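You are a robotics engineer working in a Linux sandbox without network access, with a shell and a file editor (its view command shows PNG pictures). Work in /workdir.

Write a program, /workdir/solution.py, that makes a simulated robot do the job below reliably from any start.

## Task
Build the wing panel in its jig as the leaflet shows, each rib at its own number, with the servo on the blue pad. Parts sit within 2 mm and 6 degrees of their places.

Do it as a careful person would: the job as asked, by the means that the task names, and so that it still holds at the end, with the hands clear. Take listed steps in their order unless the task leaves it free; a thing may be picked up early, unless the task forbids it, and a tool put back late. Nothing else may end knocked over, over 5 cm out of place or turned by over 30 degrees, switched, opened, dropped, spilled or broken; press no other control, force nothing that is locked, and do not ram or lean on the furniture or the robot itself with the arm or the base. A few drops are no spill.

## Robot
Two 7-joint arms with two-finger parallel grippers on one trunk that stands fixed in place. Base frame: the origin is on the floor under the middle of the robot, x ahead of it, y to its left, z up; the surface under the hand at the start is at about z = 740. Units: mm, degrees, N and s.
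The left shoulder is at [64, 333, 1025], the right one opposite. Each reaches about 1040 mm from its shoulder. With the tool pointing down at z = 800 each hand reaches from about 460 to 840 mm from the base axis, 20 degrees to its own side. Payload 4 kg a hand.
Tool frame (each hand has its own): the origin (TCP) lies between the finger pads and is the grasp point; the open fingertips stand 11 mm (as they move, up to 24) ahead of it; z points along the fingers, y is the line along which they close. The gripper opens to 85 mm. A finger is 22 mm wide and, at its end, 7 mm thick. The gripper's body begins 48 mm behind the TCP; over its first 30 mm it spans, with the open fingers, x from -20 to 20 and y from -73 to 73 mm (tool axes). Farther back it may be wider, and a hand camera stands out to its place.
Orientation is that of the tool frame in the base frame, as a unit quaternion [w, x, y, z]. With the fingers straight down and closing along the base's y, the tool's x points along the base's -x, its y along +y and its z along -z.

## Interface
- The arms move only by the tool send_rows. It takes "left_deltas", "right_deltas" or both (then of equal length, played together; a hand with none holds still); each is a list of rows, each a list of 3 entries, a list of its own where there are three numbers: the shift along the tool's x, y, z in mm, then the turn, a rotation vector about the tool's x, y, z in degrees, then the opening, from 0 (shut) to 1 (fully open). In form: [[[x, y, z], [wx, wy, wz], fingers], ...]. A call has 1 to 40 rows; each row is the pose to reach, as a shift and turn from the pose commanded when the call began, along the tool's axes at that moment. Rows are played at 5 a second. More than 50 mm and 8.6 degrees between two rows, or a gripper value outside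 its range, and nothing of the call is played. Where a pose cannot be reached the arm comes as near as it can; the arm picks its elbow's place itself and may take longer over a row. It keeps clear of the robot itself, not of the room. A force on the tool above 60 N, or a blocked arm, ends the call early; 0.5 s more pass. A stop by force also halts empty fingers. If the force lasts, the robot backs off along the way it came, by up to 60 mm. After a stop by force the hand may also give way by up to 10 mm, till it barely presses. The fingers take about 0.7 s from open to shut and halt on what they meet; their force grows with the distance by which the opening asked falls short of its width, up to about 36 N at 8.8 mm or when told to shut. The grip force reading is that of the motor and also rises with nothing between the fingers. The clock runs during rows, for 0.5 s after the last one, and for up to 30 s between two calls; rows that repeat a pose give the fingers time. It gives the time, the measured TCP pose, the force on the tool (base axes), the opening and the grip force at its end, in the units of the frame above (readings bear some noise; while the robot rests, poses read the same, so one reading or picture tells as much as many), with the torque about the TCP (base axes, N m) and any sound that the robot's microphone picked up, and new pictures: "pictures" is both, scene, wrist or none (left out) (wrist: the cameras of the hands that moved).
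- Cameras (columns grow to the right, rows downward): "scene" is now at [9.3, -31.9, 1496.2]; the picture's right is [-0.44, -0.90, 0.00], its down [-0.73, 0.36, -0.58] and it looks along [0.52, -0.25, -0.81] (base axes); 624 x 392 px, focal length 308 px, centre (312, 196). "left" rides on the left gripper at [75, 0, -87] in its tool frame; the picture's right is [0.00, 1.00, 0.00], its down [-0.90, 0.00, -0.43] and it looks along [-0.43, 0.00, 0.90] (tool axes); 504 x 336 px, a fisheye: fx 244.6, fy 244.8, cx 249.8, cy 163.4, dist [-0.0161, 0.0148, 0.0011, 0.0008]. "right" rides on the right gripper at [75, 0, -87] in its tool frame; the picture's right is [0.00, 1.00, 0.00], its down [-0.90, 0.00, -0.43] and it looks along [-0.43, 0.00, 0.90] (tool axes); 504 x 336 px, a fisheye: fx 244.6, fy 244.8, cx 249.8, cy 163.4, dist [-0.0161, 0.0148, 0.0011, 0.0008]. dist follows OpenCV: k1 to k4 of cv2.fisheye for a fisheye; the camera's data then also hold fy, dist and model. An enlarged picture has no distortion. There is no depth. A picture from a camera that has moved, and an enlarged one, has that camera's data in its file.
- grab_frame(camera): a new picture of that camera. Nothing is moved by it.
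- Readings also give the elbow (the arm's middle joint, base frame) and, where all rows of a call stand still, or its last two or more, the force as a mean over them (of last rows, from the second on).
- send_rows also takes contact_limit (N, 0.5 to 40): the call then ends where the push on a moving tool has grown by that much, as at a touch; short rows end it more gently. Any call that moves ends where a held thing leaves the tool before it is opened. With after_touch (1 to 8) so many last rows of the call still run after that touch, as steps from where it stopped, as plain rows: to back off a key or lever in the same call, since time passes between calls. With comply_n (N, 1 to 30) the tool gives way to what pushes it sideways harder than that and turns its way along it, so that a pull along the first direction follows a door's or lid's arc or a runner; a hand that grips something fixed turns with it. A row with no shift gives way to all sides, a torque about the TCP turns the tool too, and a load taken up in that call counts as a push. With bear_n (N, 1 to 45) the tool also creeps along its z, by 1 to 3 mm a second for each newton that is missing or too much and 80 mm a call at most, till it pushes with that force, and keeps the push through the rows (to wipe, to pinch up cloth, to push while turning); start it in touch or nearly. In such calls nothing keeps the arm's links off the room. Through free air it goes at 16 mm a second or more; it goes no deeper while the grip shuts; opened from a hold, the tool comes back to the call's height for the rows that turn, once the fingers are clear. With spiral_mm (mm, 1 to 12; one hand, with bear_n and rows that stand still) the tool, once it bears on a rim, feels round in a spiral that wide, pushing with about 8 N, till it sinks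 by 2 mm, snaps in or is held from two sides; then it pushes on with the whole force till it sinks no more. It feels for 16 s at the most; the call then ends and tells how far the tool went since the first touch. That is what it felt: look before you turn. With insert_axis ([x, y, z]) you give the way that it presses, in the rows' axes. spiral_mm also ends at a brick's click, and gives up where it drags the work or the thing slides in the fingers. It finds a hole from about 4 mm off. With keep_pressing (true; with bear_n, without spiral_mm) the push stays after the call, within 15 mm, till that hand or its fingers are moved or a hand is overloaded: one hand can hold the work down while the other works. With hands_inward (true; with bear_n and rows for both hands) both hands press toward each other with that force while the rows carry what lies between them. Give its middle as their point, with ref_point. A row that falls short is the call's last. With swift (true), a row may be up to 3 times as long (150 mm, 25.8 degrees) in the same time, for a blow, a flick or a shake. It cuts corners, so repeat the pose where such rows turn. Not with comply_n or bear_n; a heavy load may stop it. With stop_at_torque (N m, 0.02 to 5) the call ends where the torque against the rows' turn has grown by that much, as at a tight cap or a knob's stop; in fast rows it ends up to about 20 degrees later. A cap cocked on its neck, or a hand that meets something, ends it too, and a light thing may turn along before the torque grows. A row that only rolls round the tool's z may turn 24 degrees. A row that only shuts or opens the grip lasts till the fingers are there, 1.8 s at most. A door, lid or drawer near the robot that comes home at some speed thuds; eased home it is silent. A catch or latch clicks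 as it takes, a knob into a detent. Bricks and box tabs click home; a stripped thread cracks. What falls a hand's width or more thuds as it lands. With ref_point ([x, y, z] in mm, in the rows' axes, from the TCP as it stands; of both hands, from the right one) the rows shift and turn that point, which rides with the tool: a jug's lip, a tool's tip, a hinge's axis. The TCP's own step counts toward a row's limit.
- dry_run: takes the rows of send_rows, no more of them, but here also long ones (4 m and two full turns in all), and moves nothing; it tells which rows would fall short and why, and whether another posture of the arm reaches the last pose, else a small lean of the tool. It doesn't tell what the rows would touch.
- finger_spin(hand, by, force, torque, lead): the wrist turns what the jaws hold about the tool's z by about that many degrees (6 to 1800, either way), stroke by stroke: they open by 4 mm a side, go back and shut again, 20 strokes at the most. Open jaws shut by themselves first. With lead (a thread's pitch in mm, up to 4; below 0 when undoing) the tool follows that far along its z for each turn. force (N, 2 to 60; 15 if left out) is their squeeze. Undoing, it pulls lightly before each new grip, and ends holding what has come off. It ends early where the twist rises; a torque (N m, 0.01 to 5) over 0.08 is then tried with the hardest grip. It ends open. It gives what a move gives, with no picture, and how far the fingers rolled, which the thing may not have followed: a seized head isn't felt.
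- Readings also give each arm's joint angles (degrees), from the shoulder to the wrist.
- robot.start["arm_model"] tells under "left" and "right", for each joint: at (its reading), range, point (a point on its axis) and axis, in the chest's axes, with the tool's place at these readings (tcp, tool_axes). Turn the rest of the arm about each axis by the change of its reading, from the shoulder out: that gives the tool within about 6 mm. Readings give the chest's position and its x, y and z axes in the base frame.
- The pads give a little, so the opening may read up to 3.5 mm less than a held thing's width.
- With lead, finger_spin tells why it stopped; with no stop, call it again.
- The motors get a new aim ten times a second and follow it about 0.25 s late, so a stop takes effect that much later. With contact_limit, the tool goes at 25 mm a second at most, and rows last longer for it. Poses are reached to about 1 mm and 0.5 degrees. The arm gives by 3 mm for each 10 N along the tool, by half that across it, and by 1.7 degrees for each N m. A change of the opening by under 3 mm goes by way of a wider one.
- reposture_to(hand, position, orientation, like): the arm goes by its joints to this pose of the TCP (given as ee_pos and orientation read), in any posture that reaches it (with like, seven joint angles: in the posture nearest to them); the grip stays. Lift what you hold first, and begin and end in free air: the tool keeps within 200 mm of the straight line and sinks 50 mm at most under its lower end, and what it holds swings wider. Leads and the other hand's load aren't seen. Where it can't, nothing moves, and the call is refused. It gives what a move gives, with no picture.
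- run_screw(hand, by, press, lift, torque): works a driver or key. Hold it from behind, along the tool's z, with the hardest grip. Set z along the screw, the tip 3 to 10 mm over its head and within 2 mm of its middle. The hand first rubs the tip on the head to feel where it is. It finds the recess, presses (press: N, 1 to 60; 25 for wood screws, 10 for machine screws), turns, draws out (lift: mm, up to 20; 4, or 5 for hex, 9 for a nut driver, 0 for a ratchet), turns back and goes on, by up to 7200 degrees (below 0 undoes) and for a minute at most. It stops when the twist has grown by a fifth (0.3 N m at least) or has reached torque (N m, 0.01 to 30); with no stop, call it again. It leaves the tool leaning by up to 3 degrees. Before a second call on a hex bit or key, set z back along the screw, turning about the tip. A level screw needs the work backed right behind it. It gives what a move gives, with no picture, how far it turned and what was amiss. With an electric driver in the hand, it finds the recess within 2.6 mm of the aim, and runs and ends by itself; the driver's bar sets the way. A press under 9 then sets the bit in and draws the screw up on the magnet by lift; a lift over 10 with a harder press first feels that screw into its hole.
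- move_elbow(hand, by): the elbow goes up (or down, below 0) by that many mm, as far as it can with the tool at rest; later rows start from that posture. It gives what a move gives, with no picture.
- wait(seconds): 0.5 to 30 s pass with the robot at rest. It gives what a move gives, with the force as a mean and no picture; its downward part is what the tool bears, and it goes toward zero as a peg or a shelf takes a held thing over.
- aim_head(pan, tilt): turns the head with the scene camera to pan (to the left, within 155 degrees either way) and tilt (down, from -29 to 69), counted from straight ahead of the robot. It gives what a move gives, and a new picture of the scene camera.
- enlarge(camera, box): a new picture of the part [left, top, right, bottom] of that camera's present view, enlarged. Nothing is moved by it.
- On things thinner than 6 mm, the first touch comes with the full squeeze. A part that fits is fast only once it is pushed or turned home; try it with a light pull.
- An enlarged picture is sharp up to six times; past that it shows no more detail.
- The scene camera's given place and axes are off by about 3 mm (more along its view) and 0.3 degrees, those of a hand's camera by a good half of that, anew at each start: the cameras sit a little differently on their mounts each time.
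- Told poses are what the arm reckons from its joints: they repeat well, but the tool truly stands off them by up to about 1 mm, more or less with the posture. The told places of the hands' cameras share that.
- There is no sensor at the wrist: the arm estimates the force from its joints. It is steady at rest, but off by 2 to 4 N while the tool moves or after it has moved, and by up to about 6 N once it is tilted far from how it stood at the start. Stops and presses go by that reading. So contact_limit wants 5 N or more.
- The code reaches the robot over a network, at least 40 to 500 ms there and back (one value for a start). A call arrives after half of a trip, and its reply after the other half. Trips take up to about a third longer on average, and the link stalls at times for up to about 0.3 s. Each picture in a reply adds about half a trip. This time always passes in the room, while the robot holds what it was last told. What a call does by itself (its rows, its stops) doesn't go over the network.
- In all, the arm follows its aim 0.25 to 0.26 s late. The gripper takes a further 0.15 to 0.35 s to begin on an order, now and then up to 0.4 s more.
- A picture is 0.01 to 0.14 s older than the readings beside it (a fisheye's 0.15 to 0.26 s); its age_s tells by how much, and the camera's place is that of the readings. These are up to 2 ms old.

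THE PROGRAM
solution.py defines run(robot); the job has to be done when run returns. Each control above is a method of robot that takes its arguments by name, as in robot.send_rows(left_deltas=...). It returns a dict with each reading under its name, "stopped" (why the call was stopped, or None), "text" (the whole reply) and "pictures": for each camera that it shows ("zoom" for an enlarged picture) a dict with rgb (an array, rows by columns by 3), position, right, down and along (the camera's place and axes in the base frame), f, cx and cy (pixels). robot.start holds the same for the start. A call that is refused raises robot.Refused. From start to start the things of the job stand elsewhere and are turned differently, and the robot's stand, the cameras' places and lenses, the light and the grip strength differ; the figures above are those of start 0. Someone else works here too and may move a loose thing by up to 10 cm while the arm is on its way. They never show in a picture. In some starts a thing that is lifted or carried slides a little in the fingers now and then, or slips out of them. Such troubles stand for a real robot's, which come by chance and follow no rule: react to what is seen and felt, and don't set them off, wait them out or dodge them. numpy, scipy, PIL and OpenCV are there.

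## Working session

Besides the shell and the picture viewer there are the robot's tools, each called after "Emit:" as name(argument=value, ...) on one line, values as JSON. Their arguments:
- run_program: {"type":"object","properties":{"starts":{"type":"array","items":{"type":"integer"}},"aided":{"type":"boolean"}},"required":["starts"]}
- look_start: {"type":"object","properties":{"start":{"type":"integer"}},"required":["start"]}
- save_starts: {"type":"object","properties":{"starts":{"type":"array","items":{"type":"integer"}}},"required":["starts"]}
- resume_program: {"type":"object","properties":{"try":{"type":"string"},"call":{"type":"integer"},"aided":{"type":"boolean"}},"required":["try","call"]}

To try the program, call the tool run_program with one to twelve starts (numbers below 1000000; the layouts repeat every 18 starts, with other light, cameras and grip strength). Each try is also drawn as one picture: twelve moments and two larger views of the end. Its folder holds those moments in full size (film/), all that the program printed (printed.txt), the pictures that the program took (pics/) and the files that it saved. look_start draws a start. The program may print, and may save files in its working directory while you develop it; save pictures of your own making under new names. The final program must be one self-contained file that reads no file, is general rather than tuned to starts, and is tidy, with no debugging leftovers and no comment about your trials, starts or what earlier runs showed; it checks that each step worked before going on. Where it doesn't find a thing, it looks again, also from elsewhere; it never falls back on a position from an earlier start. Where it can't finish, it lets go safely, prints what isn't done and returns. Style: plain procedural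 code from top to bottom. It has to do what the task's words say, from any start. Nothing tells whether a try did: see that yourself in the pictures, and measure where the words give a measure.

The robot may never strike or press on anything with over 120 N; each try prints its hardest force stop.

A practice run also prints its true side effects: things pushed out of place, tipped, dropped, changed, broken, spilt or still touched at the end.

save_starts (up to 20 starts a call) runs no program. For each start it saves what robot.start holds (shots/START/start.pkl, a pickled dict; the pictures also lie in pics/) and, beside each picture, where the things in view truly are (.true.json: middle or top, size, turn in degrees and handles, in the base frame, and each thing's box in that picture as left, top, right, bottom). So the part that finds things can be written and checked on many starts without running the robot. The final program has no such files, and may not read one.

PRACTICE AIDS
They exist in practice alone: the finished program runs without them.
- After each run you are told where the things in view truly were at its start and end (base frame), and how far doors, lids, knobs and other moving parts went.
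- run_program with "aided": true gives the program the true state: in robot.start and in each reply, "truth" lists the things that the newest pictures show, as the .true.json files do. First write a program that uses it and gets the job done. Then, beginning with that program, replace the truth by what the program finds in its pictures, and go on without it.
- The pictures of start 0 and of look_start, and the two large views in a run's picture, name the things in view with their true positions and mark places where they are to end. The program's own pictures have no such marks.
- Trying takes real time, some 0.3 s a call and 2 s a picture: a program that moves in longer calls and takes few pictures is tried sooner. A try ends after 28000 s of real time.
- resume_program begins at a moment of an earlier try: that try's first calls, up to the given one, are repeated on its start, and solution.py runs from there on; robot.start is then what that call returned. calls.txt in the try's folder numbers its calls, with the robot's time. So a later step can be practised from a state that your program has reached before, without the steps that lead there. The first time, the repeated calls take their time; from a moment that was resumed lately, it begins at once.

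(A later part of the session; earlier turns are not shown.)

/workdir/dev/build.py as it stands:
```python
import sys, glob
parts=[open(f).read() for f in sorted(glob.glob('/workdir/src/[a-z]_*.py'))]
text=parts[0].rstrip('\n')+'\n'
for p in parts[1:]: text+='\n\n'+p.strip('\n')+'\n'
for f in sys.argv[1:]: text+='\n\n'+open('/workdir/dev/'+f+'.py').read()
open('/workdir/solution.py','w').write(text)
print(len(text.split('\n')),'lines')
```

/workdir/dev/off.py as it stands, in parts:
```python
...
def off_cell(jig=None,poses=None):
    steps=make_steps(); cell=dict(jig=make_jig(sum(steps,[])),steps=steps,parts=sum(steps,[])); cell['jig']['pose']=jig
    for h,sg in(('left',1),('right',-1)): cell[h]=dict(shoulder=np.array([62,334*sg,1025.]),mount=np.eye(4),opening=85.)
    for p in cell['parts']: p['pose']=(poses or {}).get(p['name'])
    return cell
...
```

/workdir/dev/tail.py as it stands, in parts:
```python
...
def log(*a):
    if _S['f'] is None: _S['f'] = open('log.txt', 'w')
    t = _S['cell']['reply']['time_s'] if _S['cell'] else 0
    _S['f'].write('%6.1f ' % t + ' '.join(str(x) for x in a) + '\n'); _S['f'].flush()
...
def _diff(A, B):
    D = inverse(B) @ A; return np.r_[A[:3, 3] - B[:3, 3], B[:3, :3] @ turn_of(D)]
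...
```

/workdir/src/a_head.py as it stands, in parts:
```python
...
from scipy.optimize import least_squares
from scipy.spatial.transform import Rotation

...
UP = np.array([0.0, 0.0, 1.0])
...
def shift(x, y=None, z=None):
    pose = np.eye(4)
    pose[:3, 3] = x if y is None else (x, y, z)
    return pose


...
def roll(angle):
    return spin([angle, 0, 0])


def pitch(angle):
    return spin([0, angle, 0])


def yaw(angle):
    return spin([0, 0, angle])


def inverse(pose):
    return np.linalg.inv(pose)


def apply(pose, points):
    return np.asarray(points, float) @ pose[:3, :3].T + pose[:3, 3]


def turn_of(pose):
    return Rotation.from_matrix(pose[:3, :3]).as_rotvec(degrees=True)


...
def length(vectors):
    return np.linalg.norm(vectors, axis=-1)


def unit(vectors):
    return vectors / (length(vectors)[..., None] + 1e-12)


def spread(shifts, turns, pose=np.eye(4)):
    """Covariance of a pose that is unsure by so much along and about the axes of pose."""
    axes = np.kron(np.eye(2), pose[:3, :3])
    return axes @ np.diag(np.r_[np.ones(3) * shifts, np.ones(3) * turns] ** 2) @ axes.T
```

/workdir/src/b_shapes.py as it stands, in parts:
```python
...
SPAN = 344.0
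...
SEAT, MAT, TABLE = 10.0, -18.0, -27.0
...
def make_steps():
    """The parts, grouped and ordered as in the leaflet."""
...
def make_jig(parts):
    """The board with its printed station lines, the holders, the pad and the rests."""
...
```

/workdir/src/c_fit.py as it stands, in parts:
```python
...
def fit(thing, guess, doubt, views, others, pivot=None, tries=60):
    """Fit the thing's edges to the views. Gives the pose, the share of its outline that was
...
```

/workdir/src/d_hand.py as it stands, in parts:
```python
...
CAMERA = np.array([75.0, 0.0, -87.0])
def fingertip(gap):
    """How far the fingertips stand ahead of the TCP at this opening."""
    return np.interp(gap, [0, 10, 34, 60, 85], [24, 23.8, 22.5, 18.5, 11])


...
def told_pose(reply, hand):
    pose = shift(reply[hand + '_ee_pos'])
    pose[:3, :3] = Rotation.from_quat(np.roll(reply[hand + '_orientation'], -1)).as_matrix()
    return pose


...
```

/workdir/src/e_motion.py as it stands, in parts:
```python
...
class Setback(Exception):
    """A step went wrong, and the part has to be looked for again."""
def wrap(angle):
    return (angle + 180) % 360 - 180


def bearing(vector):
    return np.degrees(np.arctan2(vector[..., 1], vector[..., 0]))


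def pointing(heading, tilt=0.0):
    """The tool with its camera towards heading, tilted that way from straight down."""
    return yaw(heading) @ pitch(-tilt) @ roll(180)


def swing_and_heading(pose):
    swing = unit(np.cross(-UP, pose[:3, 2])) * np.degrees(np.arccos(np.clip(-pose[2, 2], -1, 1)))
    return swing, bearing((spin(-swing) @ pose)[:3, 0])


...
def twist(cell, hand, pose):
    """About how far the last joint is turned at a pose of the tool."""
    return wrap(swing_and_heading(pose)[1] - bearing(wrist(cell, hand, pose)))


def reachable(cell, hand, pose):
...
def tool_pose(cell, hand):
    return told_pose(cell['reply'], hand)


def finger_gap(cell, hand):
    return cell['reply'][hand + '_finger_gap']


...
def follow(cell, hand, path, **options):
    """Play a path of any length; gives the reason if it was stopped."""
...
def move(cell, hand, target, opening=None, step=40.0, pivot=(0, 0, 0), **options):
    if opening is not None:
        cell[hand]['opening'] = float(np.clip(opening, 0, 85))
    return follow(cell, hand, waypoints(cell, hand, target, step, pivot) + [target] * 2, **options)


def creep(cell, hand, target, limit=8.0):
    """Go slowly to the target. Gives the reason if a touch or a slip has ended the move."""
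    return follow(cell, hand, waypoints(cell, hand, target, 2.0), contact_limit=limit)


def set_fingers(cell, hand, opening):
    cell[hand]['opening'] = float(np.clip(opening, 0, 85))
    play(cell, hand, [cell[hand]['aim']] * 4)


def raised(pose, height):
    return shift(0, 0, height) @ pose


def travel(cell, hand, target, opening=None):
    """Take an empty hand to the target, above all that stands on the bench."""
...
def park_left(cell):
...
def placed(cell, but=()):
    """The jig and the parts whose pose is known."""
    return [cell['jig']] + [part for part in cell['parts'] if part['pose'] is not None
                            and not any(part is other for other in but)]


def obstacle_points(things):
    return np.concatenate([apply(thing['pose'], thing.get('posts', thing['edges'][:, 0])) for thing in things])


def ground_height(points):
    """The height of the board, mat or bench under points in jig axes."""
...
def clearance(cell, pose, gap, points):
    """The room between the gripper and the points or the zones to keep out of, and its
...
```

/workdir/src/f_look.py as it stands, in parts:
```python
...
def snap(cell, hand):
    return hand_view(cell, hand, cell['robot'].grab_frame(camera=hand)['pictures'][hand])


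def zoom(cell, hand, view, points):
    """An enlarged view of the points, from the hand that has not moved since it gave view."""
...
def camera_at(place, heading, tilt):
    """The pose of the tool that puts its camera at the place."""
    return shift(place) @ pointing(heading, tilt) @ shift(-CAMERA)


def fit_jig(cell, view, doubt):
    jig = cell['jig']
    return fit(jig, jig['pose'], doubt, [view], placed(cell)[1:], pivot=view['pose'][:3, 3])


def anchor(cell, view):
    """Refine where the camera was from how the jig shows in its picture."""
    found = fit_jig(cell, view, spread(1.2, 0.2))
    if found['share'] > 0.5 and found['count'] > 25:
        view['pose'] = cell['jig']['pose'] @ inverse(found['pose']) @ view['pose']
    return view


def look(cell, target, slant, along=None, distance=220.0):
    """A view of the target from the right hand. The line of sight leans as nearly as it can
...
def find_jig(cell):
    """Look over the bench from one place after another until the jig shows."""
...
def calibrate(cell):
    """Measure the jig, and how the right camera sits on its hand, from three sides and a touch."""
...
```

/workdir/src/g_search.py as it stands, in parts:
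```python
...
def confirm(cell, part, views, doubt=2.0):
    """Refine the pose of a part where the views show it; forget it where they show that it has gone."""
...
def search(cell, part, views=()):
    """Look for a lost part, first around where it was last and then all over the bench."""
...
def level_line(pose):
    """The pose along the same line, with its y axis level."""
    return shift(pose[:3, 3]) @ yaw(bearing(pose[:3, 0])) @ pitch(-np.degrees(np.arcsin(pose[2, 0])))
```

```bash
cd /workdir; cat > src/h_grasp.py <<'E'

# ---------------------------------------------------------------- choosing a grip
# A grip is the pose of the part in the axes of the tool that holds it.

def goal_for(cell, part, grip, width, obstacles):
    """The pose at its place in which the right hand can set the part down with this grip."""
    goals = []
    for alike in part['alike']:
        goal = cell['jig']['pose'] @ part['place'] @ alike
        tool = goal @ inverse(grip)
        if tool[2, 2] < -0.75 and abs(tool[2, 1]) < 0.15 and all(reachable(cell, 'right', raised(tool, z)) for z in (0, 35)):
            if min(clearance(cell, tool, width + 3, obstacles)) > 0.3:
                goals.append((abs(wrap(bearing(tool[:3, 0]) - 60)), goal))
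    return min(goals, key=lambda goal: goal[0])[1] if goals else None


def grasp_options(part):
    """Ways to take the part from above, the plainest first."""
    upright = inverse(level_line(part['pose'])) @ part['pose']
    rolled = np.degrees(np.arctan2(upright[2, 1], upright[1, 1]))
    half, bulk = part['size'][0] / 2, part['size'][1:].max()
    best_spot = 68 - half if part['kind'] == 'rib' else 0
    spots = best_spot + np.arange(-18, 19) * (5.0 if part['kind'] == 'rib' else 9.5)
    spots = [0.0] if part['kind'] == 'servo' else spots[np.abs(spots) < half]
    options = []
    for quarter in (0, 90, 180, 270):
        slope = wrap(rolled + quarter)
        for lean in (0, slope / 2, slope):
            slack = slope - lean
            if abs(lean) < 48 and abs(slack) < (46 if part['kind'] == 'top' else 28):
                options += [(abs(lean) / 10 + abs(slack) * bulk / 150 + abs(spot - best_spot) / 30 + abs(tilt) / 9,
                             quarter, slack, spot, heading, tilt)
                            for spot in spots for heading in (0, 180) for tilt in (-30, -20, -10, 0, 8, 16, 24, 34, 46)]
    return sorted(options)


def grasp_poses(part, quarter, slack, spot, heading, tilt):
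    """The tool's pose, the part's pose once the pads have squared it up, and the room it takes."""
    near = part['handle'][np.abs(part['handle'][:, 0] - spot) < 11]
    seen, squared = apply(roll(slack - quarter), near), apply(roll(-quarter), near)
    middle = (seen.min(0) + seen.max(0)) / 2
    depth = max(seen[:, 2].min() - (2.5 if part['kind'] == 'edge' else 1.0), seen[:, 2].max() - part['bite'])
    width, frame = np.ptp(squared[:, 1]), part['pose'] @ roll(quarter - slack)
    tool = frame @ shift(spot, middle[1], depth) @ pointing(heading, tilt) @ shift(0, 0, -fingertip(width))
    held = frame @ shift((middle - (squared.min(0) + squared.max(0)) / 2) * (0, 1, 1)) @ roll(-quarter)
    return dict(tool=tool, held=held, width=width, span=np.ptp(seen[:, 1]),
                bite=seen[:, 2].max() - depth + 11 * abs(np.sin(np.radians(tilt))))


def plan_grasp(cell, part, more=np.zeros((0, 3))):
    """The best way for the right hand to take the part; None if there is no room for the fingers."""
    others = obstacle_points(placed(cell, [part]))
    around = np.concatenate([others, more, obstacle_points([part])])
    around = around[length(around - part['pose'][:3, 3]) < part['size'][0] / 2 + 220]
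    best = None
    for cost, *option in grasp_options(part):
        if best is not None and cost >= best['cost']:
            break
        grasp = grasp_poses(part, *option)
        if grasp['tool'][2, 2] > -0.6 or not all(
                reachable(cell, 'right', grasp['tool'] @ shift(0, 0, z)) for z in (0, -45)):
            continue
        floor = clearance(cell, grasp['tool'], grasp['width'], around[:0])[1]
        lift = max(0, -floor)
        tool = raised(grasp['tool'], lift)
        if grasp['bite'] - lift < 2.2:
            continue
        room, opening = max((min(3.5, clearance(cell, tool, grasp['span'] + spare, around)[0]) + spare / 100,
                             grasp['span'] + spare) for spare in (12, 8, 4.5))
        if room < 0.8:
            continue
        grip = inverse(tool) @ grasp['held']
        cost += max(0, 3 - room) + (15 if goal_for(cell, part, grip, grasp['width'], others) is None else 0)
        cost += abs(twist(cell, 'right', tool)) / 150 + max(0, lift - 3) / 2
        if best is None or cost < best['cost']:
            best = dict(cost=cost, tool=tool, grip=grip, width=grasp['width'], opening=opening, grounded=floor < 0.8)
    return best


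# ---------------------------------------------------------------- taking and carrying

def holding(cell, hand):
    return cell[hand]['opening'] == 0 and finger_gap(cell, hand) > 1.2


def shut_on(cell, hand, width):
    """Shut the fingers; whether they have met something of about that width."""
    set_fingers(cell, hand, 0)
    return max(1.2, width - 3.8) < finger_gap(cell, hand) < width + 1.8


def let_go(cell, hand, opening, back=45.0):
    set_fingers(cell, hand, opening)
    move(cell, hand, cell[hand]['aim'] @ shift(0, 0, -back), step=15)


def take(cell, part, grasp):
    """Go in along the fingers from the pose above the grasp, and shut them on the part."""
    tool = grasp['tool']
    move(cell, 'right', tool @ shift(0, 0, -24), step=15)
    stopped = creep(cell, 'right', raised(tool, -4) if grasp['grounded'] else tool, limit=6 if grasp['grounded'] else 8)
    if stopped and tool_pose(cell, 'right')[2, 3] > tool[2, 3] + 3:
        let_go(cell, 'right', grasp['opening'])
        raise Setback('the fingers met something')
    if not shut_on(cell, 'right', grasp['width']):
        let_go(cell, 'right', grasp['opening'])
        raise Setback('the fingers missed')
    sunk = (inverse(tool) @ tool_pose(cell, 'right'))[2, 3] * (not grasp['grounded'])
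    part.update(grip=shift(0, 0, -sunk) @ grasp['grip'], last=part['pose'], pose=None)


def pick(cell, part, grasp):
    """Look at the part once more from just above it, and take it."""
    travel(cell, 'right', grasp['tool'] @ shift(0, 0, -45), grasp['opening'])
    turns = np.degrees(2 / part['size'][0])
    found = fit(part, part['pose'], spread((1, 1.5, 0.7), (1, turns / 2, 2 * turns), level_line(part['pose'])),
                [snap(cell, 'right')], placed(cell, [part]))
    if found['count'] > 12 and found['share'] < 0.4:
        raise Setback('it has moved')
    tool = found['pose'] @ inverse(part['pose']) @ grasp['tool']
    sideways = (tool[:3, 3] - grasp['tool'][:3, 3]) @ grasp['tool'][:3, 1]
    take(cell, part, dict(grasp, tool=grasp['tool'] @ shift(0, sideways, 0)))


def check_hold(cell, part):
    part['last'] = tool_pose(cell, 'right') @ part['grip']
    if not holding(cell, 'right'):
        raise Setback('it slipped out of the fingers')


def haul(cell, part, pose, step=35.0):
    """Move the held part to a pose."""
    stopped = move(cell, 'right', pose @ inverse(part['grip']), step=step, pivot=part['grip'][:3, 3])
    check_hold(cell, part)
    if stopped:
        raise Setback('it ran into something')


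def aloft(cell, part, pose):
    """The pose, raised if need be so that the part passes over everything."""
    top = obstacle_points(placed(cell, [part]))[:, 2].max()
    return raised(pose, max(0, top + 12 - apply(pose, part['edges'][:, 0])[:, 2].min()))


def carry(cell, part, pose):
    """Lift the held part, draw it away from the leaflet and take it to above the pose."""
    now = aloft(cell, part, cell['right']['aim'] @ part['grip'])
    haul(cell, part, now, step=12)
    beyond = apply(inverse(cell['jig']['pose']), now[:3, 3])[0] + part['size'][0] / 2 - 205
    if beyond > 0:
        haul(cell, part, shift(-beyond * cell['jig']['pose'][:3, 0]) @ now)
    haul(cell, part, aloft(cell, part, pose))


def put_aside(cell, part):
    """Lay the held part down on the nearest free and level ground."""
    jig, obstacles = cell['jig']['pose'], obstacle_points(placed(cell, [part]))
    now = inverse(jig) @ tool_pose(cell, 'right') @ part['grip']
    attitude = roll(90 * np.round(turn_of(inverse(level_line(now)) @ now)[0] / 90))
    taken = cKDTree(apply(inverse(jig), obstacles)[:, :2])
    spots = [(np.hypot(x - now[0, 3], y - now[1, 3]) + abs(wrap(angle - bearing(now[:3, 0]))) + abs(y) / 3, x, y, angle)
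             for x in range(-120, 130, 20) for y in range(-640, 420, 12) for angle in (0, 90, 180, 270)]
    for _, x, y, angle in sorted(spots):
        pose = shift(x, y, 0) @ yaw(angle) @ attitude
        points = apply(pose, part['edges'][::3, 0])
        ground = ground_height(np.concatenate([points + (8, 8, 0), points - (8, 8, 0)]))
        if np.ptp(ground) > 0 or ground[0] < TABLE or points[:, 0].max() > 215 or taken.query(points[:, :2])[0].min() < 22:
            continue
        pose = jig @ raised(pose, ground[0] - points[:, 2].min())
        tool = pose @ inverse(part['grip'])
        if reachable(cell, 'right', tool) and clearance(cell, tool, finger_gap(cell, 'right') + 8, obstacles)[0] > 3:
            carry(cell, part, pose)
            haul(cell, part, raised(pose, 14), step=15)
            creep(cell, 'right', raised(tool, -6), limit=6)
            part['pose'] = pose
            break
    let_go(cell, 'right', finger_gap(cell, 'right') + 8)


def lying_on(cell, part):
    """A loose part that lies across this one, if there is one."""
    own = apply(part['pose'], part['core'])
    for other in placed(cell, [part])[1:]:
        offsets = apply(other['pose'], other['core'])[:, None] - own
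        if misplacement(cell, other) > 3 and np.any((length(offsets[..., :2]) < 3.2) & (offsets[..., 2] > 2.8)):
            return other
    return None


# ---------------------------------------------------------------- gripping anew

def measure_held(cell, hand, part, views, unsure):
    """Refine the grip from views of the held part."""
    tool = tool_pose(cell, hand)
    others = placed(cell, [part])
    for scale in (unsure, 3 * unsure):
        turn = np.degrees(scale / part['size'][0]) * 3
        doubt = spread((scale, 0.7, scale), (0.6, turn, 0.35), tool)
        found = fit(part, tool @ part['grip'], doubt, views, others, pivot=apply(tool, [0, 0, 18]), tries=150)
        if found['share'] > 0.5:
            part['grip'] = inverse(tool) @ found['pose']
            return found['pose']
    raise Setback('it does not show in the fingers')


def plan_turnover(cell, part):
    """Poses for passing the part to the left hand, which takes it by one end and rolls it upright."""
    slope, half = 30.0, part['size'][0] / 2
    held_at = apply(inverse(part['grip']), [0, 0, 20])[0]
    ends = sorted((-1, 1), key=lambda end: -abs(end * half - held_at))
    for end, (x, y) in [(end, spot) for end in ends for spot in ((20, 130), (-40, 200), (80, 60), (20, 280))]:
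        line = cell['jig']['pose'] @ shift(x, y, 0) @ yaw(90 * end) @ pitch(-slope * end)
        quarter = min((0, 90, 180, 270), key=lambda angle: (line @ roll(angle) @ inverse(part['grip']))[2, 2])
        offered = aloft(cell, part, raised(line @ roll(quarter), -100))
        offered = raised(offered, 12 + max(0, part['size'][0] < SPAN and 20))
        stub = part['handle'][end * part['handle'][:, 0] > half - 18]
        middle = np.r_[end * (half - 18), (stub.min(0) + stub.max(0))[1:] / 2]
        for flip in (0, 180):
            hold = shift(middle) @ yaw(90 + 90 * end) @ pointing(0, 90) @ yaw(flip) @ shift(0, 0, -fingertip(5))
            taking = offered @ hold
            giving = taking @ yaw(end * quarter)
            yield dict(offered=offered, hold=hold, taking=taking, giving=giving, width=np.ptp(stub[:, 1]))
E
cat > src/i_seat.py <<'E'

# ---------------------------------------------------------------- setting a part in the jig

ENTRY = dict(comb=7.0, edge=6.0, rib=13.0, servo=19.0, top=5.5)
RETRIES = [(0, 0), (0, 0), (0.35, 0.4), (-0.35, -0.4), (0.35, -0.5), (-0.35, 0.5)]


def offsets_from(part, pose, goal):
    """How far the part's edge points are from where they belong, in the axes of the goal."""
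    points = part['edges'][:, 0]
    return apply(inverse(goal) @ pose, points) - points


def nearest_goal(cell, part, pose):
    goals = [cell['jig']['pose'] @ part['place'] @ alike for alike in part['alike']]
    return min(goals, key=lambda goal: length(turn_of(inverse(goal) @ pose)))


def misplacement(cell, part):
    """The largest distance of any point of the part from its place."""
    if part['pose'] is None:
        return np.inf
    return length(offsets_from(part, part['pose'], nearest_goal(cell, part, part['pose']))).max()


def heights(cell, part, pose):
    """How far the points along the middle of the part are above their seat."""
    goal = nearest_goal(cell, part, pose)
    return (apply(pose, part['core']) - apply(goal, part['core']))[:, 2]


def seated(cell, part):
    if part['pose'] is None:
        return False
    error = inverse(nearest_goal(cell, part, part['pose'])) @ part['pose']
    return (length(error[:3, 3]) < 1.5 and length(turn_of(error)) < 4.5 and misplacement(cell, part) < 2.8
            and heights(cell, part, part['pose']).max() < 0.9)


def watch(cell, part):
    """Bring the left hand's camera to where it sees the part's place from the side."""
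    jig = cell['jig']['pose']
    x, y, _ = part['place'][:3, 3]
    if part['size'][0] == SPAN:
        poses = [camera_at([side, 270, 210], -90, 50) for side in (max(x - 190, -150), x - 125, min(x + 130, 145), x - 60)]
    else:
        poses = [camera_at([30, max(250, y + 260), 200], -90, 65)]
    pose = next((jig @ pose for pose in poses if reachable(cell, 'left', jig @ pose)), jig @ poses[-1])
    if length(cell['left']['aim'][:3, 3] - pose[:3, 3]) > 5:
        move(cell, 'left', pose, opening=85)
        view = snap(cell, 'left')
        found = fit_jig(cell, view, spread(3, 0.4))
        if found['share'] > 0.45:
            correction, tool = jig @ inverse(found['pose']), tool_pose(cell, 'left')
            cell['left']['mount'] = inverse(tool) @ correction @ tool @ cell['left']['mount']
            view['pose'] = correction @ view['pose']
        cell['watch'] = view


def both_views(cell, part, pose):
    """The right hand's view, and the left hand's enlargement of the part and what is under it."""
    points = apply(pose, part['edges'][:, 0])
    points = np.concatenate([points + (0, 0, 8), points - (0, 0, 35), points + (12, 12, 0), points - (12, 12, 0)])
    return [anchor(cell, snap(cell, 'right')), anchor(cell, zoom(cell, 'left', cell['watch'], points))]


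def measure_in_right(cell, part, unsure):
    check_hold(cell, part)
    return measure_held(cell, 'right', part, both_views(cell, part, part['last']), unsure)


def lower(cell, part, goal):
    """Line the held part up above its seat and let it down till it bears; whether it is home."""
    along = cell['jig']['pose'][:3, 0] * (part['kind'] == 'rib')
    hover = shift(0.5 * along) @ raised(goal, ENTRY[part['kind']] + 3)
    for _ in range(3):
        haul(cell, part, hover, step=10)
        before = part['grip']
        measure_in_right(cell, part, 0.8)
        if length(offsets_from(part, part['grip'], before)).max() < 0.6:
            break
    stages = [(0.5, ENTRY[part['kind']] + 1.5), (0.5, 8.5), (-0.15, 6.5), (-0.1, -7)] if along.any() else [
        (0, ENTRY[part['kind']] + 1.5), (0, -7)]
    path = []
    for (ahead, high), (last_ahead, low) in zip(stages, stages[1:]):
        for t in np.linspace(0, 1, int((high - low) / 1.5) + 2)[:-1]:
            step = (ahead + t * (last_ahead - ahead)) * along + (high + t * (low - high)) * UP
            path.append(shift(step) @ goal @ inverse(part['grip']))
    follow(cell, 'right', path, contact_limit=10)
    return heights(cell, part, measure_in_right(cell, part, 1.0)).max() < 1.0


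def seat(cell, part):
    """Carry the held part to its place, set it in and let go; whether the grip allowed that."""
    obstacles, width = obstacle_points(placed(cell, [part])), finger_gap(cell, 'right')
    goal = goal_for(cell, part, part['grip'], width, obstacles)
    if goal is None:
        return False
    carry(cell, part, raised(goal, ENTRY[part['kind']] + 8))
    watch(cell, part)
    measure_in_right(cell, part, 2.0)
    for x, y in RETRIES:
        if goal_for(cell, part, part['grip'], width - 2, obstacles) is None:
            return False
        if lower(cell, part, shift(cell['jig']['pose'][:3, :3] @ (x, y, 0)) @ goal):
            break
        haul(cell, part, raised(part['last'], ENTRY[part['kind']]), step=5)
    else:
        raise Setback('it does not go in')
    part['pose'] = tool_pose(cell, 'right') @ part['grip']
    let_go(cell, 'right', width + 4.5, back=50)
    confirm(cell, part, both_views(cell, part, part['pose']), 1.0)
    return True
E
cat > src/k_run.py <<'E'

# ---------------------------------------------------------------- the job

def make_cell(robot):
    steps = make_steps()
    parts = [part for step in steps for part in step]
    cell = dict(robot=robot, reply=robot.start, jig=make_jig(parts), parts=parts)
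    for hand in ('left', 'right'):
        shoulder = np.add(robot.start['arm_model'][hand]['point'][1], robot.start['chest position'])
        cell[hand] = dict(aim=told_pose(robot.start, hand), opening=85.0, shoulder=shoulder, mount=np.eye(4))
    return cell


def survey(cell):
    """See which parts are on their rests, and search for the others."""
    jig, views = cell['jig']['pose'], []
    for x, y, slant in ((10, 320, (0, 0.4)), (10, 320, (0, -0.3)), (20, -320, (0, 0.3)), (20, -320, (0, -0.4))):
        views += look(cell, apply(jig, [x, y, 0]), slant, jig[:3, 0])
    for part in cell['parts']:
        part['last'] = part['pose'] = jig @ part['rack']
    for part in cell['parts']:
        if part['kind'] == 'servo' or not confirm(cell, part, views, 1.0) or length(part['pose'][:3, 3] - part['last'][:3, 3]) > 2.2:
            part['pose'] = None
    for part in cell['parts']:
        if part['pose'] is None:
            search(cell, part)


def locate(cell, part):
    """Make sure where the part is now."""
    if part['pose'] is not None:
        pose = part['pose']
        across = unit(np.cross(pose[:3, 0], UP))[:2]
        views = [view for side in (-0.35, 0.35) for view in look(cell, pose[:3, 3], side * across, pose[:3, 0], 190)]
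        if confirm(cell, part, views):
            return True
        part.update(last=pose, pose=None)
    return search(cell, part)


def fetch(cell, part):
    """Take the part into the right hand, after clearing away what lies on it."""
    above = lying_on(cell, part)
    grasp = plan_grasp(cell, above or part)
    if grasp is None:
        raise Setback('there is no room for the fingers')
    pick(cell, above or part, grasp)
    if above:
        put_aside(cell, above)
        raise Setback('something lay on it')


def recover(cell):
    """Lay down what the right hand still holds, and take both hands out of the way."""
    park_left(cell)
    held = [part for part in cell['parts'] if part['pose'] is None and 'grip' in part]
    try:
        if held and holding(cell, 'right'):
            put_aside(cell, held[0])
    except Setback:
        pass
    for part in held:
        del part['grip']


def install(cell, part):
    for _ in range(10):
        try:
            park_left(cell)
            if not locate(cell, part):
                return False
            if not seated(cell, part):
                fetch(cell, part)
                if not seat(cell, part):
                    raise Setback('the grip does not suit')
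                del part['grip']
            if seated(cell, part):
                return True
        except Setback as trouble:
            print(f"{part['name']}: {trouble}")
            recover(cell)
    return False


def run(robot):
    cell = make_cell(robot)
    park_left(cell)
    if not find_jig(cell) or not calibrate(cell):
        print('Not done: the jig was not found.')
        return
    survey(cell)
    for part in cell['parts']:
        if not install(cell, part):
            print('Not done:', part['name'])
            break
    park_left(cell)
    travel(cell, 'right', cell['jig']['pose'] @ shift(-40, -150, 220) @ pointing(0), opening=85)
E
sed -i 's/^from scipy.spatial.transform import Rotation/from scipy.spatial import cKDTree\nfrom scipy.spatial.transform import Rotation/' src/a_head.py
cat >> dev/tail.py <<'E'
def _J(cell, pose):
    if pose is None: return None
    p = inverse(cell['jig']['pose']) @ pose; l = level_line(p)
    return '%s y%.1f p%.1f r%.0f' % (np.round(p[:3, 3], 1), bearing(p[:3, 0]), np.degrees(np.arcsin(p[2, 0])), turn_of(inverse(l) @ p)[0])
def _err(cell, part, pose):
    return np.round(_diff(pose, nearest_goal(cell, part, pose)), 2)
def _wrap(name, after=None, before=None):
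    f = globals()[name]
    def g(*a, **k):
        if before: before(*a, **k)
        try: r = f(*a, **k)
        except Setback as e:
            if not getattr(e, 'logged', 0): log('SETBACK in', name, e); e.logged = 1
            raise
        if after: after(r, *a, **k)
        return r
    globals()[name] = g
_lastfit = {}
_wrap('fit', lambda r, *a, **k: _lastfit.update(r))
_wrap('anchor', lambda r, *a: log('   anchor %.2f %d' % (_lastfit['share'], _lastfit['count'])) if _lastfit['share'] < 0.6 else None)
_wrap('confirm', lambda r, cell, part, *a, **k: log('  confirm', part['name'], r, '%.2f %d' % (_lastfit['share'], _lastfit['count']), _J(cell, part['pose'])))
_wrap('best_match', lambda r, cell, parts, guesses, *a: log('  match', [p['name'] for p in parts], len(guesses), '->', r.get('part', {}).get('name'), '%.2f %.2f' % (r['score'], r.get('share', 0)), _J(cell, r.get('pose'))))
_wrap('search', lambda r, cell, part, *a: log('SEARCHED', part['name'], r, _J(cell, part['pose'])), lambda cell, part, *a: log('SEARCH', part['name']))
_wrap('plan_grasp', lambda r, cell, part, *a, **k: log('  grasp', part['name'], r and ('cost %.1f open %.1f w %.1f' % (r['cost'], r['opening'], r['width']), r['grounded'], np.round(apply(inverse(r['grip']), [0, 0, 24]), 1), 'h%.0f s%.0f' % (swing_and_heading(r['tool'])[1], length(swing_and_heading(r['tool'])[0])))))
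_wrap('measure_held', lambda r, cell, hand, part, *a: log('  held', hand[0], '%.2f %d' % (_lastfit['share'], _lastfit['count']), 'err', _err(cell, part, r), 'tip', np.round(apply(inverse(part['grip']), [0, 0, 24]), 1)))
_wrap('lower', lambda r, cell, part, *a: log(' LOWER', part['name'], r))
for _n in ('take', 'pick', 'haul', 'put_aside', 'fetch'): _wrap(_n)
_wrap('seat', lambda r, cell, part: log(' SEAT', part['name'], r, part['pose'] is not None and _err(cell, part, part['pose']), seated(cell, part)))
_wrap('install', lambda r, cell, part: log('INSTALLED', part['name'], r), lambda cell, part: log('=====', part['name']))
_wrap('calibrate', lambda r, cell: log('JIG', cell['jig']['pose'][:3, 3], turn_of(cell['jig']['pose']), 'mount', apply(cell['right']['mount'], CAMERA) - CAMERA))
E
python3 dev/build.py tail; cat > /tmp/gp.py <<'E'
exec(open('/workdir/dev/off.py').read())
for J in ((520,-380),(620,-330),(420,-230),(420,-330)):
    cell=off_cell(shift(*J,767))
    for p in cell['parts']: p['pose']=cell['jig']['pose']@p['rack']
    out=[]
    for p in cell['parts']:
        t=time.time(); g=plan_grasp(cell,p)
        out.append('%s %s'%(p['name'][:5],g and '%.1f o%.0f u%.0f h%.0f s%.0f %.1fs'%(g['cost'],g['opening'],apply(inverse(g['grip']),[0,0,24])[0],swing_and_heading(g['tool'])[1],length(swing_and_heading(g['tool'])[0]),time.time()-t)))
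        p['pose']=cell['jig']['pose']@p['place']
    print(J,' | '.join(out))
E
python3 /tmp/gp.py
```

```text
1508 lines
(520, -380) dark  0.5 o17 u10 h0 s0 0.2s | red c 0.5 o15 u10 h0 s0 0.2s | leadi 0.2 o20 u0 h0 s0 0.0s | trail 0.3 o30 u0 h0 s0 0.0s | rib 1 0.2 o15 u-17 h0 s0 0.1s | rib 2 0.2 o15 u-14 h0 s0 0.1s | rib 3 0.1 o15 u-11 h0 s0 0.0s | rib 4 0.2 o15 u-8 h0 s0 0.1s | rib 5 0.3 o15 u-5 h0 s0 0.1s | rib 6 0.2 o15 u-2 h0 s0 0.1s | rib 7 1.2 o15 u1 h0 s0 0.6s | rib 8 0.2 o15 u4 h0 s0 0.1s | rib 9 0.2 o15 u7 h0 s0 0.1s | servo 0.1 o28 u0 h0 s0 0.0s | carbo 0.9 o17 u19 h0 s0 0.4s | front 0.9 o16 u19 h0 s0 0.4s | rear  0.9 o16 u19 h0 s0 0.4s
(620, -330) dark  0.5 o17 u10 h0 s0 0.1s | red c 0.5 o15 u10 h0 s0 0.1s | leadi 0.1 o20 u0 h0 s0 0.0s | trail 0.2 o30 u0 h0 s0 0.0s | rib 1 0.5 o15 u-27 h0 s0 0.1s | rib 2 1.3 o15 u-19 h-0 s8 0.1s | rib 3 0.2 o15 u-11 h0 s0 0.0s | rib 4 1.1 o15 u-8 h-0 s8 0.1s | rib 5 0.3 o15 u-5 h0 s0 0.1s | rib 6 0.2 o15 u-2 h0 s0 0.1s | rib 7 1.2 o15 u1 h0 s0 0.5s | rib 8 0.2 o15 u4 h0 s0 0.1s | rib 9 0.2 o15 u7 h0 s0 0.1s | servo 0.1 o28 u0 h0 s0 0.0s | carbo 0.8 o17 u19 h0 s0 0.4s | front 0.9 o16 u-19 h0 s0 0.3s | rear  0.9 o16 u-19 h0 s0 0.1s
(420, -230) dark  0.5 o17 u10 h0 s0 0.1s | red c 0.5 o15 u10 h0 s0 0.1s | leadi 0.1 o20 u0 h0 s0 0.0s | trail 0.2 o30 u0 h0 s0 0.0s | rib 1 0.3 o15 u-17 h0 s0 0.1s | rib 2 0.3 o15 u-14 h0 s0 0.1s | rib 3 0.3 o15 u-11 h0 s0 0.1s | rib 4 0.3 o15 u-8 h0 s0 0.1s | rib 5 0.4 o15 u-5 h0 s0 0.2s | rib 6 0.4 o15 u-2 h0 s0 0.2s | rib 7 1.3 o15 u1 h0 s0 0.7s | rib 8 0.3 o15 u4 h0 s0 0.2s | rib 9 0.4 o15 u7 h0 s0 0.1s | servo 0.3 o28 u0 h0 s0 0.1s | carbo 0.9 o17 u19 h0 s0 0.4s | front 0.9 o16 u19 h0 s0 0.3s | rear  0.9 o16 u19 h0 s0 0.4s
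(420, -330) dark  0.5 o17 u10 h0 s0 0.2s | red c 0.6 o15 u10 h0 s0 0.1s | leadi 0.2 o20 u0 h0 s0 0.0s | trail 0.3 o30 u0 h0 s0 0.0s | rib 1 0.2 o15 u-17 h0 s0 0.1s | rib 2 0.3 o15 u-14 h0 s0 0.1s | rib 3 0.2 o15 u-11 h0 s0 0.1s | rib 4 0.3 o15 u-8 h0 s0 0.1s | rib 5 0.4 o15 u-5 h0 s0 0.2s | rib 6 0.3 o15 u-2 h0 s0 0.1s | rib 7 1.3 o15 u1 h0 s0 0.6s | rib 8 0.3 o15 u4 h0 s0 0.1s | rib 9 0.3 o15 u7 h0 s0 0.1s | servo 0.2 o28 u0 h0 s0 0.0s | carbo 0.9 o17 u19 h0 s0 0.4s | front 0.9 o16 u19 h0 s0 0.4s | rear  0.9 o16 u19 h0 s0 0.4s
```

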